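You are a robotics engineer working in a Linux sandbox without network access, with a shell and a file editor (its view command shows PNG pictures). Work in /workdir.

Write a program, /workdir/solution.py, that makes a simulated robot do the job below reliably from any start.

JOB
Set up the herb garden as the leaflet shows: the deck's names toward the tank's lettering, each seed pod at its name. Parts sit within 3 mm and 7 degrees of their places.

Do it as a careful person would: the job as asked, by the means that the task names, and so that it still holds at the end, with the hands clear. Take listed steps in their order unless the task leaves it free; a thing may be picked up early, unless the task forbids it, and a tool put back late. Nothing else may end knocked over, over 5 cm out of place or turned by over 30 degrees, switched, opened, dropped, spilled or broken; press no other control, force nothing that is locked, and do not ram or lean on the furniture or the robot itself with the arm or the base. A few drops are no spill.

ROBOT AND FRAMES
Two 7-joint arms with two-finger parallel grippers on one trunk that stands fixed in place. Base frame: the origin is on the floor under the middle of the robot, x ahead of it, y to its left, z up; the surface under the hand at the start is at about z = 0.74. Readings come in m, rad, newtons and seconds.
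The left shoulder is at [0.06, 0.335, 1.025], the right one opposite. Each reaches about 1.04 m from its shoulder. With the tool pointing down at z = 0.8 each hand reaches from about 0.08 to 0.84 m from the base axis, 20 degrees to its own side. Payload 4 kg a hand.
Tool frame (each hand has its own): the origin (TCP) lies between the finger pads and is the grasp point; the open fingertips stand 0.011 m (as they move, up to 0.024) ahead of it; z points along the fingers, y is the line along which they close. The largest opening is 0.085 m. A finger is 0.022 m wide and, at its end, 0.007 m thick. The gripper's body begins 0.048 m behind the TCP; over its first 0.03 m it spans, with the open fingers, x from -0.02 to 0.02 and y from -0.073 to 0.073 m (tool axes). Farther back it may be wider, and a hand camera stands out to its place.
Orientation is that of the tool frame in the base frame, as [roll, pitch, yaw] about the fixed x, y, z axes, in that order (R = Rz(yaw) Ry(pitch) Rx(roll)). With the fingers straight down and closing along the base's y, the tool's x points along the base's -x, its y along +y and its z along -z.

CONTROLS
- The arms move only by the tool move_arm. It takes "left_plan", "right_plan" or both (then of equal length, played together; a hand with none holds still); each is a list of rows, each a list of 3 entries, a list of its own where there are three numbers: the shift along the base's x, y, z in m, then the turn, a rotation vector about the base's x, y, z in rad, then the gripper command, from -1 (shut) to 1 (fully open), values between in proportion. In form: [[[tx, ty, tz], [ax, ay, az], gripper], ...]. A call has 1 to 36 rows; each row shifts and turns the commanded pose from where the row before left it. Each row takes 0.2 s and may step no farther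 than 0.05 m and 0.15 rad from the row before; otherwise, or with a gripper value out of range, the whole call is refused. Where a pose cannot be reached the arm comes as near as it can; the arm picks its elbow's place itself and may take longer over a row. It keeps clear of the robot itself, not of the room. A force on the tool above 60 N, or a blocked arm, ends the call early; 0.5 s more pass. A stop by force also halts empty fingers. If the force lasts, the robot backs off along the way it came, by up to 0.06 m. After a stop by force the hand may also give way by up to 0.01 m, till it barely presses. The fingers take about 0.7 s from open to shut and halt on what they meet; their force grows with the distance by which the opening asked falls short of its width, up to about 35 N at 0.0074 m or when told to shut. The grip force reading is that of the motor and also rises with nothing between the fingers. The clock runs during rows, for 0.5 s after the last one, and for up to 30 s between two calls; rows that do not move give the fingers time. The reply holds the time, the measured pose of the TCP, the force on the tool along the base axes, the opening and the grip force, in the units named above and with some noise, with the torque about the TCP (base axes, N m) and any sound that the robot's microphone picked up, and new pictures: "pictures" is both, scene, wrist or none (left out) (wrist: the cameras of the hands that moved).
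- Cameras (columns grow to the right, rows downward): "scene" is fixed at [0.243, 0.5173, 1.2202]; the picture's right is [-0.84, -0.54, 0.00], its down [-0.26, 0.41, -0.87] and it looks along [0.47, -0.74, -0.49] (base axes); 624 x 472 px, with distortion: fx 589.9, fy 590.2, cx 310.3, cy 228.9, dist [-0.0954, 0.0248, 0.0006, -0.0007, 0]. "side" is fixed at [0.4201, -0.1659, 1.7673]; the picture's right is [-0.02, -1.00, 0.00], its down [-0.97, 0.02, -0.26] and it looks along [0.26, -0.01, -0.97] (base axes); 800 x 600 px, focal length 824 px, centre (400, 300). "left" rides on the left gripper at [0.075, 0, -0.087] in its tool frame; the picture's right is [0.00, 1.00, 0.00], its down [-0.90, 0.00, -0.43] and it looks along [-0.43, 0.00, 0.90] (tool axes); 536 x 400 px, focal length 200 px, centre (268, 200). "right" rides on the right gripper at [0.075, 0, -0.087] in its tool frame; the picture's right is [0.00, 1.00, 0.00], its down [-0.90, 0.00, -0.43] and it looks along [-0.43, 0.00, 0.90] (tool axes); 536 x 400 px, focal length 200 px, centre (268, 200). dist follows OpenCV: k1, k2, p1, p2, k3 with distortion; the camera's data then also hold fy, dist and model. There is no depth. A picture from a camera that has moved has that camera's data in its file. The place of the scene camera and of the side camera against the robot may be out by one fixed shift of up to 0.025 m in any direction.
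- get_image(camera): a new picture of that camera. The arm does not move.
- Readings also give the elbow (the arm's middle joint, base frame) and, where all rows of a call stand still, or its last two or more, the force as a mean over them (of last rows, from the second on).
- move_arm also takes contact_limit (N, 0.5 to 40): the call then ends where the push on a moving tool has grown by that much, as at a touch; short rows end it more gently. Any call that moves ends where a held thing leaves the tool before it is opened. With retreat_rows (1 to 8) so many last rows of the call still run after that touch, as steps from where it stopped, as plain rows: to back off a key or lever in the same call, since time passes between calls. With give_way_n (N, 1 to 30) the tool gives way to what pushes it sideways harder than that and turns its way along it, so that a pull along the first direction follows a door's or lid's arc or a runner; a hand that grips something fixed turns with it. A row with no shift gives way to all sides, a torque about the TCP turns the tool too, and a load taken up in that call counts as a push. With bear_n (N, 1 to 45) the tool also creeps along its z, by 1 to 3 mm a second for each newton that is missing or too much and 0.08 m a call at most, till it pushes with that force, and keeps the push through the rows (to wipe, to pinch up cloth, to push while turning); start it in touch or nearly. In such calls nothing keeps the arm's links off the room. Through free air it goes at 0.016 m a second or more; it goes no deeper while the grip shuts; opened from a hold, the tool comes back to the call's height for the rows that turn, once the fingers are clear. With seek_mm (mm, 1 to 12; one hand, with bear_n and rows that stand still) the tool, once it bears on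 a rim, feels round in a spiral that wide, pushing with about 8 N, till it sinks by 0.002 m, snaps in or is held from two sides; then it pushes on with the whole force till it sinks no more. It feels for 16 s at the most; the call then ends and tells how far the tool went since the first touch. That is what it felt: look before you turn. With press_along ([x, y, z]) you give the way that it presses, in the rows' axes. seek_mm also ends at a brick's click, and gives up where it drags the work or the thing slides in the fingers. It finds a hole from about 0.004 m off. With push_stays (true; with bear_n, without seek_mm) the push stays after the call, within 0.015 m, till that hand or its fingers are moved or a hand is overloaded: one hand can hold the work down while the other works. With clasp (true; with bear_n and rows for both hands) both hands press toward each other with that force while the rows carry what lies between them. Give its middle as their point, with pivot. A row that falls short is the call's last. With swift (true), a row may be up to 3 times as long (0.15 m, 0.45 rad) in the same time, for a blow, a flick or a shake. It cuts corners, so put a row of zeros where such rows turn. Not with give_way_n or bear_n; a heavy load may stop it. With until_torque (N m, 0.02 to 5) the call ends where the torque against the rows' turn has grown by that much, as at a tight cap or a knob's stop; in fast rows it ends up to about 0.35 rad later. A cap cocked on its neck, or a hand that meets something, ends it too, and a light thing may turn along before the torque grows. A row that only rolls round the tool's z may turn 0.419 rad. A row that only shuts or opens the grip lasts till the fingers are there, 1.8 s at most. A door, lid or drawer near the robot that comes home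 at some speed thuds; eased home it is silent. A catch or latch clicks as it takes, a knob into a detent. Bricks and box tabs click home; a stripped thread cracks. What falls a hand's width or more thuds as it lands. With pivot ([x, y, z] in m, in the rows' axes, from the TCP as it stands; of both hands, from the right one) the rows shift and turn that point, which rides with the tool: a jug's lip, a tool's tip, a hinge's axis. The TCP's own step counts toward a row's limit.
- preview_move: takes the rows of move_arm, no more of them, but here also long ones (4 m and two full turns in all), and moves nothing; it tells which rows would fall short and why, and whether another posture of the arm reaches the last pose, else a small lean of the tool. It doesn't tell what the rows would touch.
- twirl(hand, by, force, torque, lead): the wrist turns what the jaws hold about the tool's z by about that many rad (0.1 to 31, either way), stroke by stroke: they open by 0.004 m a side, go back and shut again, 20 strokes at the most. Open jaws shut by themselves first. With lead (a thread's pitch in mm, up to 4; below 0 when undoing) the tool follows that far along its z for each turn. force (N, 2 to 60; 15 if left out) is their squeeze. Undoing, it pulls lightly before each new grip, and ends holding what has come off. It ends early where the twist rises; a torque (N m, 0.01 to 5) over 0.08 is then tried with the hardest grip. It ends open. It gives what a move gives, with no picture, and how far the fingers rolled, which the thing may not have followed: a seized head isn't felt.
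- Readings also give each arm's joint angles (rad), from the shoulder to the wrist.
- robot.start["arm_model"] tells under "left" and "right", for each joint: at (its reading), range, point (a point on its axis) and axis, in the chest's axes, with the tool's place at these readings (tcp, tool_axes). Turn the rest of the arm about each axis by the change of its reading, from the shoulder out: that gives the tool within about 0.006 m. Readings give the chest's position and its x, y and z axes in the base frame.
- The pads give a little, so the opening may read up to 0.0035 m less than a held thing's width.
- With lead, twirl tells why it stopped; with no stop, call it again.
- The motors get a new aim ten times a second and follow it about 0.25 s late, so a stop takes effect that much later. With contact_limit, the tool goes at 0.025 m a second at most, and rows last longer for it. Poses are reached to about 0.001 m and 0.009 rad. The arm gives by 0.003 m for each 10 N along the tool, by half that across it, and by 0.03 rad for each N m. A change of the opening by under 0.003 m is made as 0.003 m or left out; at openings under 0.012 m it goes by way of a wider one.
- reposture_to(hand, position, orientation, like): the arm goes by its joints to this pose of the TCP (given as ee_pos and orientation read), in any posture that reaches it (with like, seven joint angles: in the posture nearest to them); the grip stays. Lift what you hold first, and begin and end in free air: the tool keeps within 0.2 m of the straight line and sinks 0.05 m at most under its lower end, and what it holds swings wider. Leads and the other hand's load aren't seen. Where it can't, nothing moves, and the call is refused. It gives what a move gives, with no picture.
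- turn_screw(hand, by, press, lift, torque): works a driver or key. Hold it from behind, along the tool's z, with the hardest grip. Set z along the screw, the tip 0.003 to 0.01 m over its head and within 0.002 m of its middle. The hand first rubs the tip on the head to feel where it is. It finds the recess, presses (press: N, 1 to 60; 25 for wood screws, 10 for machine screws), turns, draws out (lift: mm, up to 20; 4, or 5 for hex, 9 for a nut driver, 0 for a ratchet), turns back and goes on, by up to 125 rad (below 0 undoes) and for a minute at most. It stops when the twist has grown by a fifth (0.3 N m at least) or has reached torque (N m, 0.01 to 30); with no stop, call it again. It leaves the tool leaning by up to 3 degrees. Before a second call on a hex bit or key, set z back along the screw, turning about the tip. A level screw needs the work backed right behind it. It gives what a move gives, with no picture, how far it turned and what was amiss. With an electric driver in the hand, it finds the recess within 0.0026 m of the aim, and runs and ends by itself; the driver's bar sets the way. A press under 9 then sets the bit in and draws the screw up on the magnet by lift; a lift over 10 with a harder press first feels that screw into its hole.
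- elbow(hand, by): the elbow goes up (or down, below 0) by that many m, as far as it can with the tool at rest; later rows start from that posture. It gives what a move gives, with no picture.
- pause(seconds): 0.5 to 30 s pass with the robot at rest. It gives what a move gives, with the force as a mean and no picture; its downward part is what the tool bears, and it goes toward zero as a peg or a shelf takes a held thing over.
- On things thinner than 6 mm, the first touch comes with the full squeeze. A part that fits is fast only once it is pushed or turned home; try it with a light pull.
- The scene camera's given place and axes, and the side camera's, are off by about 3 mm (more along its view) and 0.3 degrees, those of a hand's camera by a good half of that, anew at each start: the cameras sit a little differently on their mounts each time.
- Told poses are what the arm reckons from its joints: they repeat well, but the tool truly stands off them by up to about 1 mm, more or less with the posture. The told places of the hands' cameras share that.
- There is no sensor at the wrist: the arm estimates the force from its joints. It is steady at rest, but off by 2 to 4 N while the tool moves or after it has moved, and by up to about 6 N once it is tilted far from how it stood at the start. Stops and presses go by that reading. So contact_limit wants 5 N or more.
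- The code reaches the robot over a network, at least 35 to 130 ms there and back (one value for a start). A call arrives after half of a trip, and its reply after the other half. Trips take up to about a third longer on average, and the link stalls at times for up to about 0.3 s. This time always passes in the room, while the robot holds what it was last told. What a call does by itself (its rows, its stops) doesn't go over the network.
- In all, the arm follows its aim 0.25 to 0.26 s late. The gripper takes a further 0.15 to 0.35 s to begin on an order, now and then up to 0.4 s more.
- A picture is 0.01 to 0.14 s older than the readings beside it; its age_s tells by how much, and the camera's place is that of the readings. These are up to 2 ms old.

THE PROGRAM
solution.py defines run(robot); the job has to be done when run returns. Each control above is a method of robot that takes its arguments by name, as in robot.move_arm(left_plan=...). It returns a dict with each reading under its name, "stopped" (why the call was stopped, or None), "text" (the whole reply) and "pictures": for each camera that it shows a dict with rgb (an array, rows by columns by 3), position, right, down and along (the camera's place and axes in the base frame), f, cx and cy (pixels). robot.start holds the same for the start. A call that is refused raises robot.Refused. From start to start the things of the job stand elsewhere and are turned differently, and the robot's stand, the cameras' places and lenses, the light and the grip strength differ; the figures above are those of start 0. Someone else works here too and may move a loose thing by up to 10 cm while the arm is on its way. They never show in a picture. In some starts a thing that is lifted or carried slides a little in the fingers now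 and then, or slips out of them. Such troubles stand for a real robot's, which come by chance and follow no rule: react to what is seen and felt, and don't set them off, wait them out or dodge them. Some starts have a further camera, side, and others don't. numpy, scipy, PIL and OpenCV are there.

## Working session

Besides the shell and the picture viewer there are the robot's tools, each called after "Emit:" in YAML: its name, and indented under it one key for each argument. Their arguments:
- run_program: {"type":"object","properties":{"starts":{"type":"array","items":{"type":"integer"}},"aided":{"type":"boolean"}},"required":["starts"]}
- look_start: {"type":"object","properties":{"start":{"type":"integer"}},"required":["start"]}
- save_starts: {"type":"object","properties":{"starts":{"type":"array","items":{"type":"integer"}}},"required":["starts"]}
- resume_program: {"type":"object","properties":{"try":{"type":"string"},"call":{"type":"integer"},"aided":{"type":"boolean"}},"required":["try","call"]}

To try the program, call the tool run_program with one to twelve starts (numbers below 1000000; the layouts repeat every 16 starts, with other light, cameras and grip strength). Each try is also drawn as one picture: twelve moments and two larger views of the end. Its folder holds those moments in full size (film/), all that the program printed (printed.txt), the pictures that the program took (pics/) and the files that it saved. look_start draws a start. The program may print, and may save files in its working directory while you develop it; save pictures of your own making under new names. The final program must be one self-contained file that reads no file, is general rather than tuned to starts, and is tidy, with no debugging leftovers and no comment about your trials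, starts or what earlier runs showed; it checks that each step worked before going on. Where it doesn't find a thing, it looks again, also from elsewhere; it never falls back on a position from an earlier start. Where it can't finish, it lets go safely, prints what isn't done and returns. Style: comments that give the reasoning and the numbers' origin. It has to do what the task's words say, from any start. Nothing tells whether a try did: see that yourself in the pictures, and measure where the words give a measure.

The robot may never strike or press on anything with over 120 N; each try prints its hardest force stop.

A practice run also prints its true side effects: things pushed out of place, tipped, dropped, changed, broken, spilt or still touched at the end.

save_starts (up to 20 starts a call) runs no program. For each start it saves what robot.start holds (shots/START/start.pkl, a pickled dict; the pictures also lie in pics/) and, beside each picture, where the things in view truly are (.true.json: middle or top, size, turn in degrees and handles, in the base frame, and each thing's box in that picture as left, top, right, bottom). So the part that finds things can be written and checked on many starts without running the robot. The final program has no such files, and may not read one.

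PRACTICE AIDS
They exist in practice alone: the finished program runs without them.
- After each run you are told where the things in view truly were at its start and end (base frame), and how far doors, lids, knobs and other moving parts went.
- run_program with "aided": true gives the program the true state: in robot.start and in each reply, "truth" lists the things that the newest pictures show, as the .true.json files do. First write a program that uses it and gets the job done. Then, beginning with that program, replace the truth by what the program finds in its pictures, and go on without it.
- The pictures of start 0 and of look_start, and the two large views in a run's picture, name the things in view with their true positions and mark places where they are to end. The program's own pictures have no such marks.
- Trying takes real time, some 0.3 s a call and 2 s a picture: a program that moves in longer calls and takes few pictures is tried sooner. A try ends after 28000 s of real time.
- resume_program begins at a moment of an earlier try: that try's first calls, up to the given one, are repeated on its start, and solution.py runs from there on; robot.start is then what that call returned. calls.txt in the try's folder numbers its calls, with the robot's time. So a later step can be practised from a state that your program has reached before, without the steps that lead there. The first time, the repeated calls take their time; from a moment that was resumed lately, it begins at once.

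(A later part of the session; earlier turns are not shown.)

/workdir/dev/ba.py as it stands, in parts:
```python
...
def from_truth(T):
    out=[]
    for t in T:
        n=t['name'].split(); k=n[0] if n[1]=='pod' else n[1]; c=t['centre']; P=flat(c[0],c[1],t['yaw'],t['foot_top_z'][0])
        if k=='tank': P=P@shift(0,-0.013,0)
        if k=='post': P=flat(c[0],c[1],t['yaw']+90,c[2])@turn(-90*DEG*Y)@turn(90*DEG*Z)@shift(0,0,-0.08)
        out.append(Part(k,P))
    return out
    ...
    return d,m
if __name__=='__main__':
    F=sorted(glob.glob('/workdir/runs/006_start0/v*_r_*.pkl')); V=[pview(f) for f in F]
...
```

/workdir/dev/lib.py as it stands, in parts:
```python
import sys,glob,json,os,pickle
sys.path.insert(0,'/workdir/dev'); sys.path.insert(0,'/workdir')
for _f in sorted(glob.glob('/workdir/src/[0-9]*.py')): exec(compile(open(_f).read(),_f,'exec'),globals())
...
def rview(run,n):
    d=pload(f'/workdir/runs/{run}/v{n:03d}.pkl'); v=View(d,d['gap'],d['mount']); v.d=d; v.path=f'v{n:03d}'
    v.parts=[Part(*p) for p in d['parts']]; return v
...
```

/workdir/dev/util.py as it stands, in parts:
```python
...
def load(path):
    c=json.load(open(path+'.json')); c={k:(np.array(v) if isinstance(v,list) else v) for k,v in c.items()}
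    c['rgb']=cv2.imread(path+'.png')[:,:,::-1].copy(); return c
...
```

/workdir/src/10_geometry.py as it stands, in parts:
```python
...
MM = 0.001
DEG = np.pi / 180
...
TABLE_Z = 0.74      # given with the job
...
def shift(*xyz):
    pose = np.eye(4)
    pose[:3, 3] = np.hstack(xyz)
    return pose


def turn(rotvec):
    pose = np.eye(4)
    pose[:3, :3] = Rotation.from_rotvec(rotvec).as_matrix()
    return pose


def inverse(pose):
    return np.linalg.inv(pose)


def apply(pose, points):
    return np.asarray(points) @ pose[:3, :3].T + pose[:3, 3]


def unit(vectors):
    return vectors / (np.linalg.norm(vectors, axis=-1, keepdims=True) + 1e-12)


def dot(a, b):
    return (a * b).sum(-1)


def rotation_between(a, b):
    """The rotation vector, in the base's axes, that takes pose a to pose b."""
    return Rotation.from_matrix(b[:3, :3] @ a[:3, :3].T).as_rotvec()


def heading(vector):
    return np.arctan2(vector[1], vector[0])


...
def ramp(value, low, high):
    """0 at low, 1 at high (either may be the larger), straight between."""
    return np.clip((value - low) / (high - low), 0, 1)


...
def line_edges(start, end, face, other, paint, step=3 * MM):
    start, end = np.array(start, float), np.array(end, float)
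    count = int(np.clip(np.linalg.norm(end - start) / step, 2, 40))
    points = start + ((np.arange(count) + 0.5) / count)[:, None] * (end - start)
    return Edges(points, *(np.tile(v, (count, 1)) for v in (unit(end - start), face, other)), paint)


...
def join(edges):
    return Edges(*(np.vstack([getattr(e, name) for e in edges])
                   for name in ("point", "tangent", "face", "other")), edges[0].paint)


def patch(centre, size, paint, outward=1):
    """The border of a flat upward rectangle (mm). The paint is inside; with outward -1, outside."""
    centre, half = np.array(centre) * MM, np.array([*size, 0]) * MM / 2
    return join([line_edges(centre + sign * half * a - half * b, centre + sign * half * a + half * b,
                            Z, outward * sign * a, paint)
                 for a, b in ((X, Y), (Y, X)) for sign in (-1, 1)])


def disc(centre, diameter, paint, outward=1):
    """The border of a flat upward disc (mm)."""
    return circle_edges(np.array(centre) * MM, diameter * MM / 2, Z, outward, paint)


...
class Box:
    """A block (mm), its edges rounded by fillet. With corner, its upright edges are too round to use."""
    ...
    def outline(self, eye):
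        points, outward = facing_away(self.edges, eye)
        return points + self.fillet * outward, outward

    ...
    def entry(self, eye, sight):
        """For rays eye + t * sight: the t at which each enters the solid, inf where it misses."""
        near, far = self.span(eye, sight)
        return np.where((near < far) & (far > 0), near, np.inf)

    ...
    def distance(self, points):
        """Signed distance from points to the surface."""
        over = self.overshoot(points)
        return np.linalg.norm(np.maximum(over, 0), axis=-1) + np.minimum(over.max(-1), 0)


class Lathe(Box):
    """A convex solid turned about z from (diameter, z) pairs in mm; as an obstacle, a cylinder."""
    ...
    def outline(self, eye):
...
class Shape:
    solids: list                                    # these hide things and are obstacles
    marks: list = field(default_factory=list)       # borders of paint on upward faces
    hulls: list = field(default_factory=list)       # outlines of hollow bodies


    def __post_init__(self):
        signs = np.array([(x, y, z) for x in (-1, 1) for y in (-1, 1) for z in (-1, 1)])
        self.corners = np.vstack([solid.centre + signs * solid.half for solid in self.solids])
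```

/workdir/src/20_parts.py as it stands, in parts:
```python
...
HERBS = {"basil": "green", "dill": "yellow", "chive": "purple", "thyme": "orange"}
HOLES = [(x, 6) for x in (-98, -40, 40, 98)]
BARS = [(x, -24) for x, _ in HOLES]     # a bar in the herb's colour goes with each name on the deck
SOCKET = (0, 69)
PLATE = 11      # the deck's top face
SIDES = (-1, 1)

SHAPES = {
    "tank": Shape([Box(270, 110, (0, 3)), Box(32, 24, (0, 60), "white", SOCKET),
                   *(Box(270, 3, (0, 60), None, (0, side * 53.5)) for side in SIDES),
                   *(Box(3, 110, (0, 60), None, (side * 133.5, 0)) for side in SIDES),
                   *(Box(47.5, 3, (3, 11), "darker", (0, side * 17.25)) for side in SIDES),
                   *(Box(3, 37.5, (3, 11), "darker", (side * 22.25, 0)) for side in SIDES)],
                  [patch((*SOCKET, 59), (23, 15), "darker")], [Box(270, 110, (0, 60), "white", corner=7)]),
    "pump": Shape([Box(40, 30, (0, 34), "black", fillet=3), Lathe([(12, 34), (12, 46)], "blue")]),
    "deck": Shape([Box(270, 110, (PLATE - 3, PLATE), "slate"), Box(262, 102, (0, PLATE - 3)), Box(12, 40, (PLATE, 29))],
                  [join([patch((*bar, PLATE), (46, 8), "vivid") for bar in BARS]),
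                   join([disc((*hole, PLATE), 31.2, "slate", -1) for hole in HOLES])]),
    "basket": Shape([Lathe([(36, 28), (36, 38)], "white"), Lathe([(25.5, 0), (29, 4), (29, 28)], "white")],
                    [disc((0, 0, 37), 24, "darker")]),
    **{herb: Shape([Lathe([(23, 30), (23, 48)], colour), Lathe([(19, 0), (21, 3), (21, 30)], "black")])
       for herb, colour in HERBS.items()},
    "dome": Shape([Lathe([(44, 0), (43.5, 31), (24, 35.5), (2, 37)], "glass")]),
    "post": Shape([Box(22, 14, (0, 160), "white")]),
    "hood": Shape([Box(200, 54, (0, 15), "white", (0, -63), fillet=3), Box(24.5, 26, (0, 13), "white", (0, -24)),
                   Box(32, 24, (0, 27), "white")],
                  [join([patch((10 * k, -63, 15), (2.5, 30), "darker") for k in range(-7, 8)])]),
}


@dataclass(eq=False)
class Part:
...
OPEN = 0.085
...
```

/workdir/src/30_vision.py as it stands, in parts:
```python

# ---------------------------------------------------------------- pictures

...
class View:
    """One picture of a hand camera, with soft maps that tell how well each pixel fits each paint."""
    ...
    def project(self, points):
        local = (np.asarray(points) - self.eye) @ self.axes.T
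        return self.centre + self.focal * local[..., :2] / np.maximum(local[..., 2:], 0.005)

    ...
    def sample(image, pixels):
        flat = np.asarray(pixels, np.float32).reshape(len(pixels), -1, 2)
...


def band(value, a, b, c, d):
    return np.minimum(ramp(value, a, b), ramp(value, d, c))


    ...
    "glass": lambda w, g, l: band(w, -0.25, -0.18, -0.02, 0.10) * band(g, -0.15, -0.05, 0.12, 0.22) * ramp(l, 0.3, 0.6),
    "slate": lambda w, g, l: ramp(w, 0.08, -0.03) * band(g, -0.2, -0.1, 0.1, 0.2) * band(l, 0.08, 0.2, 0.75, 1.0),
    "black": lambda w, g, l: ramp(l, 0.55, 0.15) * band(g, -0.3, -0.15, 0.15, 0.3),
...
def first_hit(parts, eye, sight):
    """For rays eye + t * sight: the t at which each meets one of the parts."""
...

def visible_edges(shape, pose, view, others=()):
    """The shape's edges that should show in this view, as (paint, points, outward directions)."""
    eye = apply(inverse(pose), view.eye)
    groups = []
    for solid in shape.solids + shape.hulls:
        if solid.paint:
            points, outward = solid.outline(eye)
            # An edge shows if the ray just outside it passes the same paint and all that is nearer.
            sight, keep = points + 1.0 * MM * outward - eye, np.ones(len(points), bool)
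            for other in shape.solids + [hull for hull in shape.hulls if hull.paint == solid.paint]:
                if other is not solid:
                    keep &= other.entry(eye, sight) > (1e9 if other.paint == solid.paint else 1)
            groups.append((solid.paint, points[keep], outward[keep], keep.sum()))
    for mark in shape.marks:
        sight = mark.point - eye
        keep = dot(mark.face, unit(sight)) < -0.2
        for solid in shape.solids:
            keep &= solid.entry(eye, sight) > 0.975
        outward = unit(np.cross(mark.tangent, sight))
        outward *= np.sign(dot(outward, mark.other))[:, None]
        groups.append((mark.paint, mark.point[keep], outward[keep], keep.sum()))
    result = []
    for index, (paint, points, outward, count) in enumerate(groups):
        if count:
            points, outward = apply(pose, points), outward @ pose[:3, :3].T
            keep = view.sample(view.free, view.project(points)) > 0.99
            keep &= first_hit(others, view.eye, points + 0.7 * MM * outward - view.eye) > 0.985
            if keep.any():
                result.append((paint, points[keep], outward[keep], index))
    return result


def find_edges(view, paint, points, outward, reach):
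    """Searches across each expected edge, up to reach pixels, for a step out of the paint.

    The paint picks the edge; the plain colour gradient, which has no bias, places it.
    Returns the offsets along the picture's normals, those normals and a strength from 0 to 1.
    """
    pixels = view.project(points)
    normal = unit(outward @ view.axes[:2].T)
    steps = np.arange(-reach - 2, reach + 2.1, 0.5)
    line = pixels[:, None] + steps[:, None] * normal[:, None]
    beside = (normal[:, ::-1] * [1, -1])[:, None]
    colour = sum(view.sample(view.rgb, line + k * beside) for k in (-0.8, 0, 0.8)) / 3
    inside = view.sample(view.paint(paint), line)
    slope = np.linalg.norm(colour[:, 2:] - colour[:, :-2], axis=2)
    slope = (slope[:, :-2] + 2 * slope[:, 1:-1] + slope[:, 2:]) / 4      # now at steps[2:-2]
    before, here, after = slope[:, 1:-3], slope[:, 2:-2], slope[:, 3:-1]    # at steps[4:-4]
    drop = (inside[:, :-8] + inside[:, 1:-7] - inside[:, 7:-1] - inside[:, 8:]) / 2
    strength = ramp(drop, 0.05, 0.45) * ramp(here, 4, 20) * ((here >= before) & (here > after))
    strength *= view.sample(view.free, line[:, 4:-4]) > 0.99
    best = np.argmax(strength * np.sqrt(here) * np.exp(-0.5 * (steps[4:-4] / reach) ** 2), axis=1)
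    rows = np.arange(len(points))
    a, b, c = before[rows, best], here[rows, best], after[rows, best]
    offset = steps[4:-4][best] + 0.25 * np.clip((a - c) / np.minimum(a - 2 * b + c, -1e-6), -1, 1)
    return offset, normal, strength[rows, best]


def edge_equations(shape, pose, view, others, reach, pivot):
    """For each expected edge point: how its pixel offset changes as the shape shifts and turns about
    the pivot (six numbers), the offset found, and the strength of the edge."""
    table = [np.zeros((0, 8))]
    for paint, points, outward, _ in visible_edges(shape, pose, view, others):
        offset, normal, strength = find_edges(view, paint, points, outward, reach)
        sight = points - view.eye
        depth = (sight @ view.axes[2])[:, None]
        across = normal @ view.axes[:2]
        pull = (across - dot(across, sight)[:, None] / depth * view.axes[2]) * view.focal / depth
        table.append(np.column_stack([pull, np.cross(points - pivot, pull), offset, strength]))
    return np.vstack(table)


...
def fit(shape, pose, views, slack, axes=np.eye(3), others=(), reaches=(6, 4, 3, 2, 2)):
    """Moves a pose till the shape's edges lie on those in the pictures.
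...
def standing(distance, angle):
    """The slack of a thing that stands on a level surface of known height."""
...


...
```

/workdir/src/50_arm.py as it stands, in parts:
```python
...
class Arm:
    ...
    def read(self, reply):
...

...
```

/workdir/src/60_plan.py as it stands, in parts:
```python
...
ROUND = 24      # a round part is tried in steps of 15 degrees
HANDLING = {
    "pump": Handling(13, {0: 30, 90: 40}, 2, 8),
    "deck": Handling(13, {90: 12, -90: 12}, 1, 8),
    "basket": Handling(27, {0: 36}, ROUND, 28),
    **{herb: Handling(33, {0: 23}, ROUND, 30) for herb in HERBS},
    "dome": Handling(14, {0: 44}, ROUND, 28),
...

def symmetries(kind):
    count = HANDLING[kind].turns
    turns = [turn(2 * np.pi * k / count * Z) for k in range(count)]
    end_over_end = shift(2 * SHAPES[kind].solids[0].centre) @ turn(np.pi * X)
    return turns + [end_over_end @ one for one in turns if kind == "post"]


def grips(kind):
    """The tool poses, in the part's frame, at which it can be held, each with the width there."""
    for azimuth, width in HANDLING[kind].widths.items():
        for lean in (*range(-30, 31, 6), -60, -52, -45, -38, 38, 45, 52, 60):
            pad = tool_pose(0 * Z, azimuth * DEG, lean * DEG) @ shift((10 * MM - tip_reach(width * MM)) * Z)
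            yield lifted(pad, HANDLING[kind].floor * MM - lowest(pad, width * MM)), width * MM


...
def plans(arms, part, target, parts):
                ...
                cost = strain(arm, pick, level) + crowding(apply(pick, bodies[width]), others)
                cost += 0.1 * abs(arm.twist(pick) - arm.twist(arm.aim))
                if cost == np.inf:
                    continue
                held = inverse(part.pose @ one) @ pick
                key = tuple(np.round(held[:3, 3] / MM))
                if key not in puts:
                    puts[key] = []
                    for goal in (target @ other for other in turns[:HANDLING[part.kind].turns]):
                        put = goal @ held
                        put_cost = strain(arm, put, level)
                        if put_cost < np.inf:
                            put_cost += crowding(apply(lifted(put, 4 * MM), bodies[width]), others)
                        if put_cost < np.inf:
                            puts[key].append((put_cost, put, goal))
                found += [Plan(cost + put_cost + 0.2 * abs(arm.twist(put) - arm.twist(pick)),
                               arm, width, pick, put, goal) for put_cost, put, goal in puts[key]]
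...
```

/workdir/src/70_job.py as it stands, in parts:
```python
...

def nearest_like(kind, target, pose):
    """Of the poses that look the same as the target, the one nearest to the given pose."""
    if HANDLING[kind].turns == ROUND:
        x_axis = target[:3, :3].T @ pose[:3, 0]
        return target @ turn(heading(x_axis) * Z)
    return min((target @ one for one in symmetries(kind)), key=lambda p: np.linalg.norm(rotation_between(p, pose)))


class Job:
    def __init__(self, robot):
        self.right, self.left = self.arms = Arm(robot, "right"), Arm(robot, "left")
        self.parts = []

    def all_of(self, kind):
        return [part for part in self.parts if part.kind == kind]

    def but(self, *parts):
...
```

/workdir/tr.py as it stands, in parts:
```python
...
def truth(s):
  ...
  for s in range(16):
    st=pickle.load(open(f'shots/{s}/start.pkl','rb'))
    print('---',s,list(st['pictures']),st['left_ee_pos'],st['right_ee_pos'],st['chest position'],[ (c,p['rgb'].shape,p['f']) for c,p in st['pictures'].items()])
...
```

View /workdir/v/a.png

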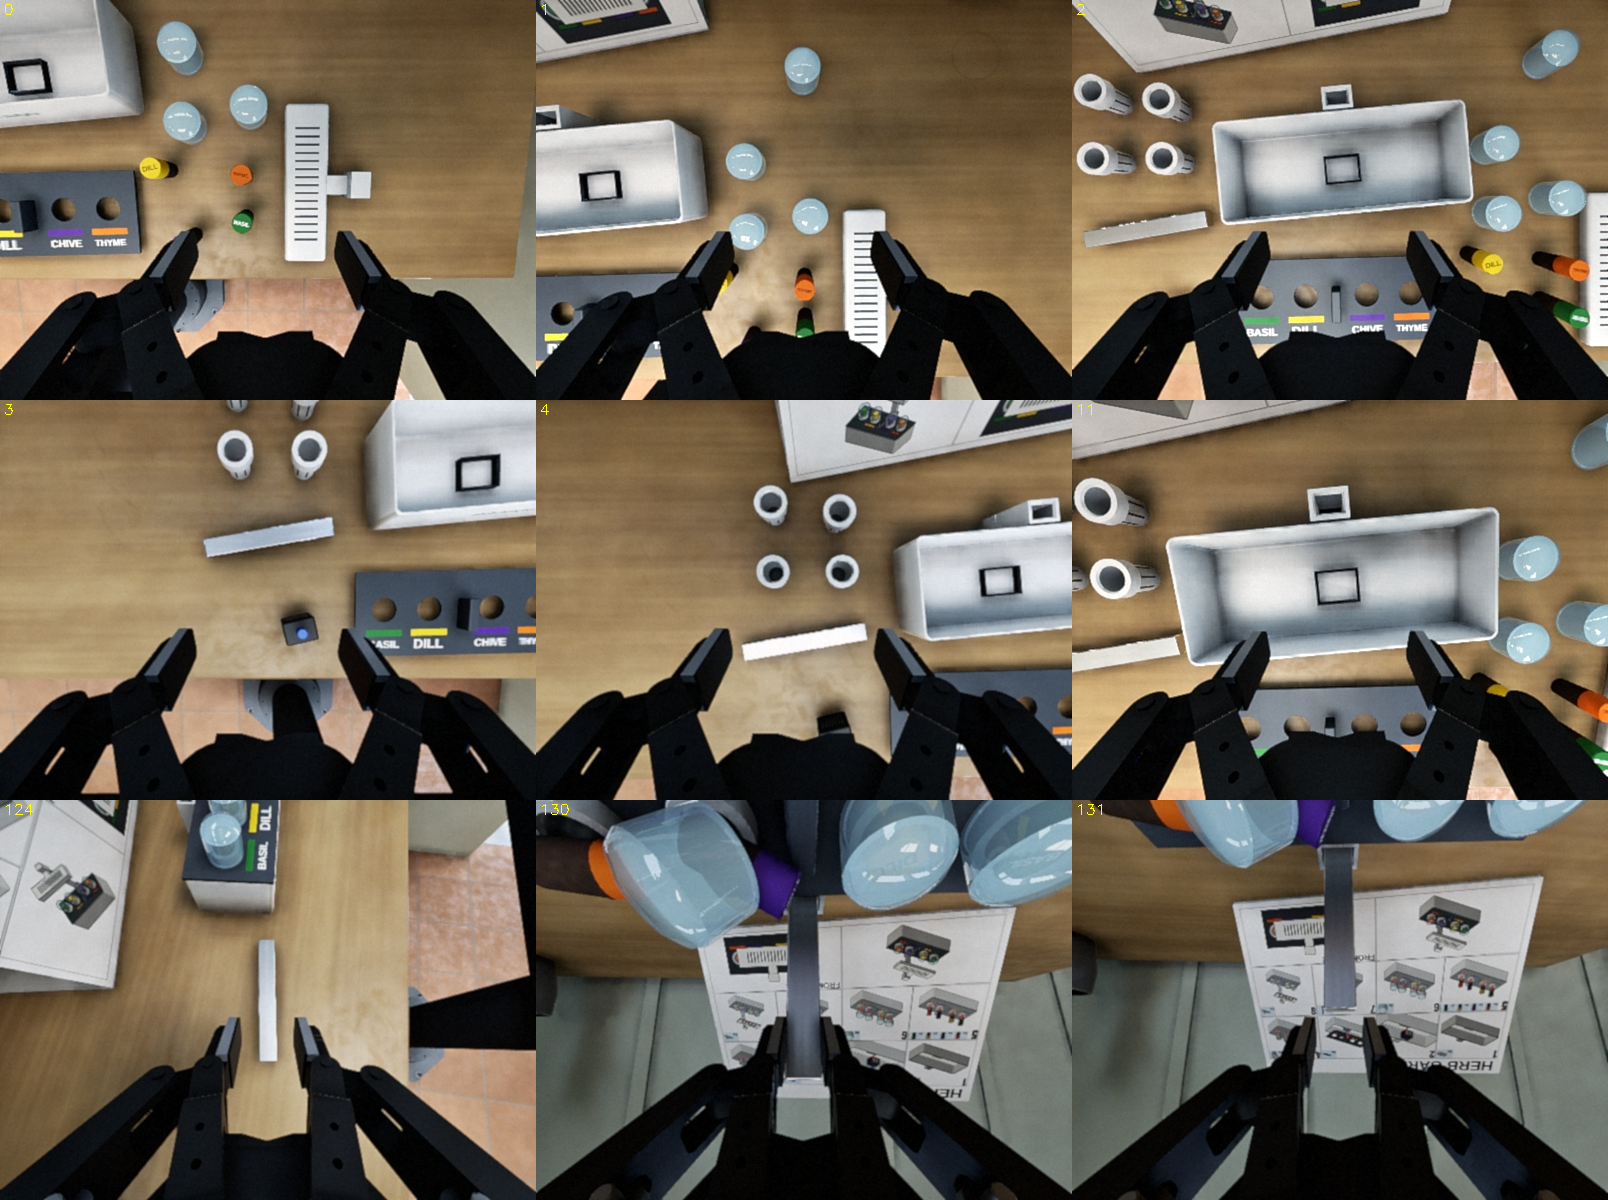

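```bash
cd /workdir; python - <<'E'
s=open('src/20_parts.py').read()
a=s.index('SHAPES = {'); b=s.index('@dataclass(eq=False)')
s=s[:a]+'''SHAPES = {
    "tank": Shape([Box(270, 110, (0, 4)), Box(32, 24, (0, 60), "white", SOCKET),
                   *(Box(270, 3, (0, 60), None, (0, side * 53.5)) for side in SIDES),
                   *(Box(3, 110, (0, 60), None, (side * 133.5, 0)) for side in SIDES),
                   *(Box(46.8, 2.4, (4, 11.5), "darker", (0, side * 17.2)) for side in SIDES),
                   *(Box(2.4, 36.8, (4, 11.5), "darker", (side * 22.2, 0)) for side in SIDES)],
                  [patch((*SOCKET, 58.5), (22, 14), "darker")], [Box(270, 110, (0, 60), "white", corner=7)]),
    "pump": Shape([Box(39.7, 30, (0, 34), "black", fillet=4), Lathe([(12, 34), (12, 45)], "blue")]),
    "deck": Shape([Box(270, 110, (7, PLATE), "slate"), Box(262, 102, (0, 7)), Box(12, 40, (PLATE, 29))],
                  [join([patch((*bar, PLATE), (46.5, 8.5), "vivid") for bar in BARS]),
                   join([disc((*hole, PLATE), 31.2, "slate", -1) for hole in HOLES])]),
    "basket": Shape([Lathe([(37.4, 28), (37.4, 38.2)]), Lathe([(25.5, 0), (29, 4), (29, 28)])],
                    [disc((0, 0, 38.2), 37.4, "paler"), disc((0, 0, 38.2), 24, "darker")]),
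    **{herb: Shape([Lathe([(23, 29.7), (23, 47.8)], colour), Lathe([(18.3, 0), (20.8, 3), (20.8, 29.7)], "black")])
       for herb, colour in HERBS.items()},
    "dome": Shape([Lathe([(44, 0), (44, 28)]), Lathe([(16, 28), (16, 37)])], [disc((0, 0, 28), 44, "paler")]),
    "post": Shape([Box(22, 14, (0, 160), "grey")]),
    "hood": Shape([Box(200.7, 54.3, (0, 16), "white", (0, -63), fillet=5), Box(24, 26, (0, 15), "white", (0, -24)),
                   Box(32, 23.7, (0, 27.5), "white")],
                  [join([patch((10 * k, -63, 16), (2.6, 30), "darker") for k in range(-7, 8)])]),
}


'''+s[b:]
s=s.replace("SOCKET = (0, 69)","SOCKET = (0, 69.2)")
open('src/20_parts.py','w').write(s)
s=open('src/30_vision.py').read()
s=s.replace('''    "slate":''','''    "grey": lambda w, g, l: ramp(w, 0.13, 0.03) * band(g, -0.2, -0.1, 0.1, 0.2),
    "slate":''')
open('src/30_vision.py','w').write(s)
E
cat > src/40_search.py <<'E'


# ---------------------------------------------------------------- finding parts

CELL = 3 * MM
FIELD = np.stack(np.meshgrid(np.arange(0.36, 0.98, CELL), np.arange(-0.82, 0.46, CELL), 0, indexing="ij"), -1)[:, :, 0]
BODY_PAINT = {"tank": "white", "deck": "slate", "hood": "white", "post": "grey", "pump": "black",
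              "basket": "white", "dome": "glass", **HERBS}
KIT = {"tank": 1, "deck": 1, "hood": 1, "post": 1, "pump": 1, "basket": 4, "dome": 4, **dict.fromkeys(HERBS, 1)}
FOUND = 0.5     # the share of a part's edges that has to be in place


def usual_rest(kind):
    return turn(np.pi / 2 * X) if kind == "post" else np.eye(4)


def resting(kind, attitude, level):
    """The pose of a part that lies on a surface, with the middle of its first solid over the origin."""
    solids = SHAPES[kind].solids
    bottom = min(apply(attitude, solid.edges.point)[:, 2].min() - solid.fillet for solid in solids)
    return shift(-apply(attitude, solids[0].centre)[:2], level - bottom) @ attitude


def plan_view(views, paint, height):
    """A paint map of the table as from straight above, true for things at this height."""
    total, weight = 0, 1e-3
    for view in views:
        points = FIELD + height * Z
        pixels = view.project(points)
        sight = unit(points - view.eye)
        # Steep rays count most: they show little of a thing's sides.
        share = view.sample(view.free, pixels) * ramp(-sight[..., 2], 0.5, 1) ** 3
        total, weight = total + share * view.sample(view.paint(paint), pixels), weight + share
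    return (total / weight).astype(np.float32)


def stamp(kind, pose):
    """A filter that answers 1 where the part's footprint is full of paint and its surroundings bare."""
    solids = SHAPES[kind].solids[:1] if kind in HERBS else SHAPES[kind].solids
    half = int(np.abs(apply(pose, SHAPES[kind].corners)[:, :2]).max() / CELL) + 5
    inside = np.zeros((2 * half + 1, 2 * half + 1), np.uint8)
    for solid in solids:
        cells = np.round((apply(pose, solid.edges.point)[:, 1::-1] / CELL + half) * 16).astype(np.int32)
        cv2.fillConvexPoly(inside, cv2.convexHull(cells), 1, shift=4)
    around = cv2.dilate(inside, np.ones((3, 3), np.uint8), iterations=4) - cv2.dilate(inside, np.ones((3, 3), np.uint8))
    return (inside / inside.sum() - around / around.sum()).astype(np.float32)


def guesses(kind, rest, views, taken, most):
    """The poses at which the plan view looks most like the part."""
    shape = SHAPES[kind]
    height = apply(rest, shape.marks[0].point.mean(0) if shape.marks else shape.solids[0].centre)[2]
    paint = plan_view(views, BODY_PAINT[kind], min(height, TABLE_Z + 0.03) if kind == "tank" else height)
    round_from_above = HANDLING[kind].turns == ROUND and abs(rest[2, 2]) > 0.9
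    peaks = []
    for yaw in np.arange(0, 360, 360 if round_from_above else 7.5) * DEG:
        score = cv2.filter2D(paint, -1, stamp(kind, turn(yaw * Z) @ rest), borderType=cv2.BORDER_CONSTANT)
        cells = np.argwhere((score > 0.15) & (score >= cv2.dilate(score, np.ones((7, 7), np.uint8))))
        peaks += [(score[i, j], shift(FIELD[i, j]) @ turn(yaw * Z) @ rest) for i, j in cells]
    best = []
    for _, pose in sorted(peaks, key=lambda peak: -peak[0]):
        guess = Part(kind, pose)
        if not any(overlap(guess, other) for other in taken) and not any(alike(guess, other) for other in best):
            best.append(guess)
        if len(best) == most:
            break
    return best


def overlap(part, other):
    local = apply(inverse(other.pose), part.middle)
    return any(solid.distance(local) < 2 * MM for solid in other.shape.solids + other.shape.hulls * (other.kind != "tank"))


def alike(part, other):
    twin = nearest_like(part.kind, other.pose, part.pose)
    return (np.linalg.norm(part.middle - other.middle) < 0.02
            and np.linalg.norm(rotation_between(part.pose, twin)) < 25 * DEG)


def best_views(part, views, count=3):
    """The views that show the most of a part, from near and from steeply above."""
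    def worth(view):
        sight = part.middle - view.eye
        shown = view.sample(view.free, view.project(apply(part.pose, part.shape.corners))).mean()
        return shown * ramp(-unit(sight)[2], 0.3, 1) / np.linalg.norm(sight)
    return sorted(views, key=worth, reverse=True)[:count]


def find(kind, count, rests, views, taken):
    """Up to count parts of this kind that show in the views and aren't among the taken ones."""
    trials = []
    for rest in rests:
        for guess in guesses(kind, rest, views, taken, count + 2):
            found = fit(guess.shape, guess.pose, best_views(guess, views), standing(10 * MM, 8 * DEG),
                        others=taken, reaches=(9, 6, 4, 3, 2, 2))
            trials.append((found.match * ramp(found.count, 10, 30), Part(kind, found.pose)))
    parts = []
    LAST.append((kind, [round(float(m), 2) for m, _ in trials]))  #dev
    for match, part in sorted(trials, key=lambda trial: -trial[0]):
        if match > FOUND and len(parts) < count and not any(overlap(part, other) for other in taken + parts):
            parts.append(part)
    return parts
LAST = []  #dev
E
cat > /tmp/t4.py <<'E'
import sys,time; sys.path.insert(0,'/workdir/dev')
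from lib import *
from ba import from_truth
import tr; os.chdir('/workdir')
def test(V,truth,name):
    parts=[]; LAST.clear(); t0=time.time()
    for k,n in KIT.items(): parts+=find(k,n,[resting(k,usual_rest(k),TABLE_Z)],V,parts)
    T=from_truth(truth); out=[]
    for (k,m) in LAST:
        e=[]
        for p in parts:
            if p.kind==k and k!='hood':
                q=min([q for q in T if q.kind==k],key=lambda q:np.linalg.norm(q.middle-p.middle))
                e.append(f"{np.linalg.norm(q.middle-p.middle)*1000:.1f}"+(f"/{np.linalg.norm(rotation_between(p.pose,nearest_like(k,q.pose,p.pose)))/DEG:.0f}" if HANDLING[k].turns<5 else ''))
        out.append(f"{k}{m}{','.join(e)}".replace(' ','').replace('0.','.'))
    print(name,f'{time.time()-t0:.0f}s',' '.join(out))
    return parts
if __name__=='__main__':
    V=[rview('007_start0',n) for n in range(5)]; test(V,V[0].d['truth'],'r7')
    for s in sys.argv[1:]:
        st=pickle.load(open(f'shots/{s}/start.pkl','rb'))
        test([View(st['pictures'][h],OPEN) for h in('left','right')],tr.truth(s),s)
E
python /tmp/t4.py 1 2 3 4 5 6
```

```text
Traceback (most recent call last):
  File "/tmp/t4.py", line 19, in <module>
    V=[rview('007_start0',n) for n in range(5)]; test(V,V[0].d['truth'],'r7')
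                                                 ~~~~^^^^^^^^^^^^^^^^^^^^^^^^
  File "/tmp/t4.py", line 7, in test
    for k,n in KIT.items(): parts+=find(k,n,[resting(k,usual_rest(k),TABLE_Z)],V,parts)
                                   ~~~~^^^^^^^^^^^^^^^^^^^^^^^^^^^^^^^^^^^^^^^^^^^^^^^^
  File "/workdir/src/40_search.py", line 94, in find
    for guess in guesses(kind, rest, views, taken, count + 2):
                 ~~~~~~~^^^^^^^^^^^^^^^^^^^^^^^^^^^^^^^^^^^^^
  File "/workdir/src/40_search.py", line 54, in guesses
    round_from_above = HANDLING[kind].turns == ROUND and abs(rest[2, 2]) > 0.9
                       ~~~~~~~~^^^^^^
KeyError: 'tank'
```

```bash
cd /workdir; python - <<'E'
import re
s=open('src/20_parts.py').read()
s=s.replace('''@dataclass(eq=False)
class Part:''','''KIT = {"tank": 1, "deck": 1, "hood": 1, "post": 1, "pump": 1, "basket": 4, "dome": 4, **dict.fromkeys(HERBS, 1)}
ROUND = ("basket", "dome", *HERBS)


def symmetries(kind):
    """The turns that leave a part looking the same; a round one is taken in steps of 15 degrees."""
    count = 24 if kind in ROUND else 2 if kind in ("pump", "post") else 1
    turns = [turn(2 * np.pi * k / count * Z) for k in range(count)]
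    end_over_end = shift(2 * SHAPES[kind].solids[0].centre) @ turn(np.pi * X)
    return turns + [end_over_end @ one for one in turns if kind == "post"]


def nearest_like(kind, target, pose):
    """Of the poses that look the same as the target, the one nearest to the given pose."""
    if kind in ROUND:
        return target @ turn(heading(target[:3, :3].T @ pose[:3, 0]) * Z)
    return min((target @ one for one in symmetries(kind)), key=lambda twin: angle_between(twin, pose))


@dataclass(eq=False)
class Part:''')
s=s.replace("}\n\n\nKIT","}\nKIT")
open('src/20_parts.py','w').write(s)
s=open('src/10_geometry.py').read()
s=s.replace('''def heading(vector):''','''def angle_between(a, b):
    return np.linalg.norm(rotation_between(a, b))


def heading(vector):''')
open('src/10_geometry.py','w').write(s)
s=open('src/40_search.py').read()
s=re.sub(r'KIT = .*\n','',s)
s=s.replace("HANDLING[kind].turns == ROUND","kind in ROUND")
s=s.replace('''    return (np.linalg.norm(part.middle - other.middle) < 0.02
            and np.linalg.norm(rotation_between(part.pose, twin)) < 25 * DEG)''','''    return np.linalg.norm(part.middle - other.middle) < 0.02 and angle_between(part.pose, twin) < 25 * DEG''')
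open('src/40_search.py','w').write(s)
s=open('src/60_plan.py').read()
a=s.index('@dataclass\nclass Handling'); b=s.index('PLAY = ')
s=s[:a]+'''@dataclass
class Handling:
    floor: float        # the fingertips stay above this height on the part (mm), clear of what surrounds its seat
    widths: dict        # the camera's azimuth on the part (degrees) -> the width between the pads (mm)
    depth: float        # how far it sinks from the rim of its seat till it is home (mm)


HANDLING = {
    "pump": Handling(13, {0: 30, 90: 40}, 8),
    "deck": Handling(13, {90: 12, -90: 12}, 7),
    "basket": Handling(27, {0: 37}, 28),
    **{herb: Handling(33, {0: 23}, 34) for herb in HERBS},
    "dome": Handling(12, {0: 44}, 24),
    "post": Handling(120, {90: 22, 0: 14}, 35),
    "hood": Handling(5, {90: 32, -90: 32}, 24),
}
'''+s[b:]
a=s.index('def symmetries'); b=s.index('def grips')
s=s[:a]+s[b:]
s=s.replace("for other in turns[:HANDLING[part.kind].turns])","for other in turns if other[2, 2] > 0)")
open('src/60_plan.py','w').write(s)
s=open('src/70_job.py').read()
a=s.index('def nearest_like'); b=s.index('class Job')
s=s[:a]+s[b:]
open('src/70_job.py','w').write(s)
E
sed -i 's/if HANDLING\[k\].turns<5/if k not in ROUND/' /tmp/t4.py; python /tmp/t4.py 1 2 3 4 5 6
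```

```text
r7 2s tank[.17,.54,.23]3.1/0 deck[.16,.74,.11].5/0 hood[.86,.75,.1] post[.52,.53,.14]419.2/2 pump[.85,.86,.35].4/0 basket[.19,.16,.12,.52,.17,.64]1.4,4.5 dome[.79,.79,.72,.8,.39,.36]2.4,2.3,3.1,4.1 basil[.64,.13,.07]1.0 dill[.77,.06]1.8 chive[.09] thyme[.67]1.9
1 2s tank[.32,.2,.24] deck[.31,.89,.21]2.9/1 hood[.91,.85,.1] post[.81,.36,.23].8/0 pump[.82,.18,.42]1.0/1 basket[.28,.27,.3,.23,.11,.07] dome[1.0,1.0,.67,.53,.51,.13]5.6,6.9,17.7,491.7 basil[.87,.13]5.9 dill[.95,.11]5.7 chive[.88,.31]4.0 thyme[.96]5.4
2 2s tank[.66,.22,.3]1.4/180 deck[.37,.94,.22]2.6/0 hood[.58,.47,.17] post[.7,.21,.28]3.6/0 pump[.51,.93,.56]2.6/0 basket[.9,.2,.89,.25,.17,.21]3.2,2.9 dome[.77,1.0,.79,.44,.2,.24]1.8,5.9,.8 basil[.85,.16,.14]1.8 dill[.79,.13]1.7 chive[.76,.09]2.7 thyme[.93]2.0
3 2s tank[.75,.55,.55]1.7/0 deck[.37,.97,.2]1.6/0 hood[.57,.47,.11] post[.67,.21,.29]1.1/0 pump[.35,.21,.35] basket[.25,.25,.88,.26,.89,.83]1.2,.9,.8 dome[1.0,1.0,1.0,.55,.23,.3].4,1.6,.8,41.2 basil[.95,.08]1.4 dill[.94,.1]1.0 chive[.89,.11].4 thyme[.97]1.0
4 2s tank[.34,.18,.39] deck[.35,.95,.21]1.2/0 hood[.11,.07,.42] post[.57,.01,.08]2.9/0 pump[.95,.92,.55].4/1 basket[.11,.31,.88,.37,.46,.15]1.0 dome[.21,1.0,.46,1.0,.44,.12].9,1.4 basil[.84,.12]1.5 dill[.82,.18].8 chive[.75,.27]1.9 thyme[.97]1.1
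5 2s tank[.6,.2,.21]4.1/1 deck[.31,.91,.19]2.2/0 hood[.72,.63,.1] post[.52,.27,.58]475.7/7 pump[.54,.53,.91]4.3/1 basket[.25,.25,.25,.29,.54,.33].8 dome[1.0,.99,.99,.63,.3,.37]2.0,1.2,1.9,418.4 basil[.89,.11].4 dill[.92,.12]1.4 chive[.85,.25].7 thyme[.94,.22]1.1
6 2s tank[.21,.23,.91]3.3/0 deck[.36,.85,.18]1.4/0 hood[.38,.14,.09] post[.78,.21,.56]2.3/0 pump[.38,.42,.74]1.9/6 basket[.2,.84,.8,.3,.23,.31]1.8,2.3 dome[.88,.92,.99,.47,.58,.17]2.2,1.3,2.3,144.3 basil[.77,.16]2.5 dill[.82,.12]2.2 chive[.75,.1]2.1 thyme[.92]1.6
```

```bash
cd /workdir; python - <<'E'
import re
s=open('src/10_geometry.py').read()
s=s.replace('''def patch(centre, size, paint, outward=1):
    """The border of a flat upward rectangle (mm). The paint is inside; with outward -1, outside."""
    centre, half = np.array(centre) * MM, np.array([*size, 0]) * MM / 2
    return join([line_edges(centre + sign * half * a - half * b, centre + sign * half * a + half * b,
                            Z, outward * sign * a, paint)
                 for a, b in ((X, Y), (Y, X)) for sign in (-1, 1)])


def disc(centre, diameter, paint, outward=1):
    """The border of a flat upward disc (mm)."""
''','''def patch(centre, size, paint, axes=(X, Y)):
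    """The border of a painted rectangle (mm) that spans the two axes."""
    centre, one, two = np.array(centre) * MM, axes[0] * size[0] * MM / 2, axes[1] * size[1] * MM / 2
    return join([line_edges(centre + sign * a - b, centre + sign * a + b, np.cross(*axes), sign * unit(a), paint)
                 for a, b in ((one, two), (two, one)) for sign in (-1, 1)])


def disc(centre, diameter, paint, outward=1):
    """The border of a painted upward disc (mm); with outward -1, of a hole in the paint."""
''')
s=s.replace('''    solids: list                                    # these hide things and are obstacles
    marks: list = field(default_factory=list)       # borders of paint on upward faces
''','''    paint: str                                      # of the body as a whole
    solids: list                                    # these hide things and are obstacles
    marks: list = field(default_factory=list)       # crisp borders, used where they face up
''')
open('src/10_geometry.py','w').write(s)
s=open('src/20_parts.py').read()
for k,p in dict(tank='white',pump='black',deck='slate',basket='white',dome='glass',hood='white').items():
    s=s.replace(f'"{k}": Shape([',f'"{k}": Shape("{p}", [')
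s=s.replace('herb: Shape([','herb: Shape(colour, [')
s=s.replace('''"post": Shape([Box(22, 14, (0, 160), "grey")]),''','''"post": Shape("grey", [Box(22, 14, (0, 160))],      # its sides mirror the table, so the upper face is used
                  [patch((0, 7 * side, 80), (160, 21.5), "grey", (Z, side * X)) for side in SIDES]
                  + [patch((11 * side, 0, 80), (13.5, 160), "grey", (side * Y, Z)) for side in SIDES]),''')
open('src/20_parts.py','w').write(s)
s=open('src/30_vision.py').read()
a=s.index('def visible_edges'); b=s.index('def find_edges')
s=s[:a]+'''def visible_edges(shape, pose, view, others=()):
    """The shape's edges that should show in this view, as (paint, points, outward directions)."""
    eye = apply(inverse(pose), view.eye)
    marks = [mark for mark in shape.marks if mark.face[0] @ pose[2, :3] > 0.75]
    paints = {solid: solid.paint or (None if marks else shape.paint) for solid in shape.solids + shape.hulls}
    groups = []
    for solid, paint in paints.items():
        if paint:
            points, outward = solid.outline(eye)
            # An edge shows if the ray just outside it passes the same paint and all that is nearer.
            sight, keep = points + MM * outward - eye, np.ones(len(points), bool)
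            for other in paints:
                if other is not solid and (other in shape.solids or paints[other] == paint):
                    keep &= other.entry(eye, sight) > (1e9 if paints[other] == paint else 1)
            groups.append((paint, points[keep], outward[keep]))
    for mark in marks:
        sight = mark.point - eye
        keep = dot(mark.face, unit(sight)) < -0.2
        for solid in shape.solids:
            keep &= solid.entry(eye, sight) > 0.975
        outward = unit(np.cross(mark.tangent, sight))
        outward *= np.sign(dot(outward, mark.other))[:, None]
        groups.append((mark.paint, mark.point[keep], outward[keep]))
    for paint, points, outward in groups:
        if len(points):
            points, outward = apply(pose, points), outward @ pose[:3, :3].T
            keep = view.sample(view.free, view.project(points)) > 0.99
            keep &= first_hit(others, view.eye, points + 0.7 * MM * outward - view.eye) > 0.985
            if keep.any():
                yield paint, points[keep], outward[keep]


'''+s[b:]
s=s.replace("for paint, points, outward, _ in visible_edges","for paint, points, outward in visible_edges")
open('src/30_vision.py','w').write(s)
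s=open('src/40_search.py').read()
a=s.index('BODY_PAINT ='); b=s.index('FOUND =')
s=s[:a]+s[b:]
s=s.replace("BODY_PAINT[kind]","shape.paint")
s=s.replace('''    around = cv2.dilate(inside, np.ones((3, 3), np.uint8), iterations=4) - cv2.dilate(inside, np.ones((3, 3), np.uint8))
''','''    square = np.ones((3, 3), np.uint8)
    around = cv2.dilate(inside, square, iterations=4) - cv2.dilate(inside, square)
    if kind == "basket" and abs(pose[2, 2]) > 0.9:      # its bore is dark
        cv2.circle(inside, (half, half), round(12 * MM / CELL), 0, -1)
        cv2.circle(around, (half, half), round(9 * MM / CELL), 2, -1)
''')
s=s.replace("taken, count + 2)","taken, count + 5)")
s=s.replace('''    height = apply(rest, shape.marks[0].point.mean(0) if shape.marks else shape.solids[0].centre)[2]
    paint = plan_view(views, shape.paint, min(height, TABLE_Z + 0.03) if kind == "tank" else height)
''','''    body = (shape.hulls + shape.solids)[0]
    paint = plan_view(views, shape.paint, apply(rest, body.centre + (kind == "dome") * body.half[2] * Z)[2])
''')
open('src/40_search.py','w').write(s)
E
python /tmp/t4.py 1 2 3 4 5 6
```

```text
r7 3s tank[.17,.54,.23,.38,.1,.13]3.1/0 deck[.16,.74,.11,.25,.1,.27].5/0 hood[.86,.75,.1,.1,.11,.08] post[.67,.14,.1,.14,.11,.11]1.0/1 pump[.85,.86,.35,.54,.21,.57].4/0 basket[.64,.69,.59,.52,.19,.16,.13,.17,.13]2.1,1.4,1.5,4.5 dome[.79,.79,.72,.8,.3,.19,.21,.24,.19]2.4,2.3,3.1,4.1 basil[.64,.13,.07]1.0 dill[.77,.06]1.8 chive[.09] thyme[.67]1.9
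1 2s tank[.32,.2,.24,.56,.2,.81]3.5/0 deck[.31,.89,.21,.52,.18,.46]2.9/1 hood[.91,.92,.85,.09,.12,.17] post[.96,.34,.22,.5,.26,.19].4/0 pump[.82,.18,.42,.15,.44,.12]1.0/1 basket[.35,.84,.28,.3,.81,.23,.08,.08,.24]1.6,.6 dome[1.0,1.0,.67,.13,.13,.34,.22,.3,.43]5.6,6.9,17.7 basil[.87,.13]5.9 dill[.95,.11]5.7 chive[.88,.31]4.0 thyme[.96]5.4
2 2s tank[.66,.22,.3,.92,.2,.09]3.6/0 deck[.37,.94,.22,.53,.21,.52]2.6/0 hood[.58,.47,.16,.14,.17,.14] post[.99,.16,.19,.81,.38,.81]2.8/0 pump[.51,.93,.56,.48,.94,.2]2.6/0 basket[.9,.89,.2,.92,.25,.22,.1,.13,.23]2.9,3.3,3.0 dome[.77,1.0,.79,.2,.24,.5,.23,.21,.25]1.8,5.9,.8 basil[.85,.16,.14]1.8 dill[.79,.13]1.7 chive[.76,.09]2.7 thyme[.93]2.0
3 2s tank[.75,.55,.55,.15,.09,.75]1.7/0 deck[.37,.97,.2,.52,.22,.56]1.6/0 hood[.57,.47,.09,.17,.12,.19] post[.95,.23,.15,.43,.81,.72]1.5/0 pump[.35,.21,.35,.52,.22,.94]1.9/2 basket[.83,.89,.88,.26,.26,.85,.27,.33,.35]1.1,.8,2.9,.8 dome[1.0,1.0,1.0,.23,.3,.51,.46,.5,.23].4,1.6,.8,88.3 basil[.95,.08]1.4 dill[.94,.1]1.0 chive[.89,.11].4 thyme[.97]1.0
4 2s tank[.34,.18,.39,.3,.24,.35] deck[.35,.95,.21,.57,.44,.12]1.2/0 hood[.11,.09,.41,.31,.15,.18] post[.8,.02,.08,.44,.49,.16].0/0 pump[.95,.92,.55,.95,.22,.49].5/1 basket[.88,.81,.39,.48,.89,.11,.27,.32,.07].3,1.0,1.6 dome[.21,1.0,.46,1.0,.44,.12,1.0,.21,.52].9,1.4,.8,98.8 basil[.84,.12]1.5 dill[.82,.18].8 chive[.75,.27]1.9 thyme[.97]1.1
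5 2s tank[.6,.2,.21,.4,.6,.15]4.1/1 deck[.26,.91,.19,.48,.22,.52]2.2/0 hood[.72,.09,.63,.13,.19,.1] post[.95,.2,.45,.14,.5,.85]2.2/0 pump[.54,.53,.91,.39,.9,.53]4.3/1 basket[.54,.67,.25,.25,.25,.29,.34,.15,.71]2.6,5.7,.8 dome[1.0,.99,.99,.3,.37,.2,.26,.18,.22]2.0,1.2,1.9 basil[.89,.11].4 dill[.92,.12]1.4 chive[.85,.25].7 thyme[.94,.22]1.1
6 2s tank[.21,.23,.91,.26,.63,.64]3.3/0 deck[.36,.85,.18,.43,.2,.49]1.4/0 hood[.1,.14,.09,.07,.38,.1] post[.93,.1,.56,.35,.42,.46]1.7/0 pump[.38,.42,.74,.47,.72,.21]1.9/6 basket[.85,.8,.2,.82,.3,.31,.24,.23,.29]1.8,2.0,2.3 dome[.88,.92,.99,.58,.17,.38,.16,.36,.23]2.2,1.3,2.3,144.3 basil[.77,.16]2.5 dill[.82,.12]2.2 chive[.75,.1]2.1 thyme[.92]1.6
```

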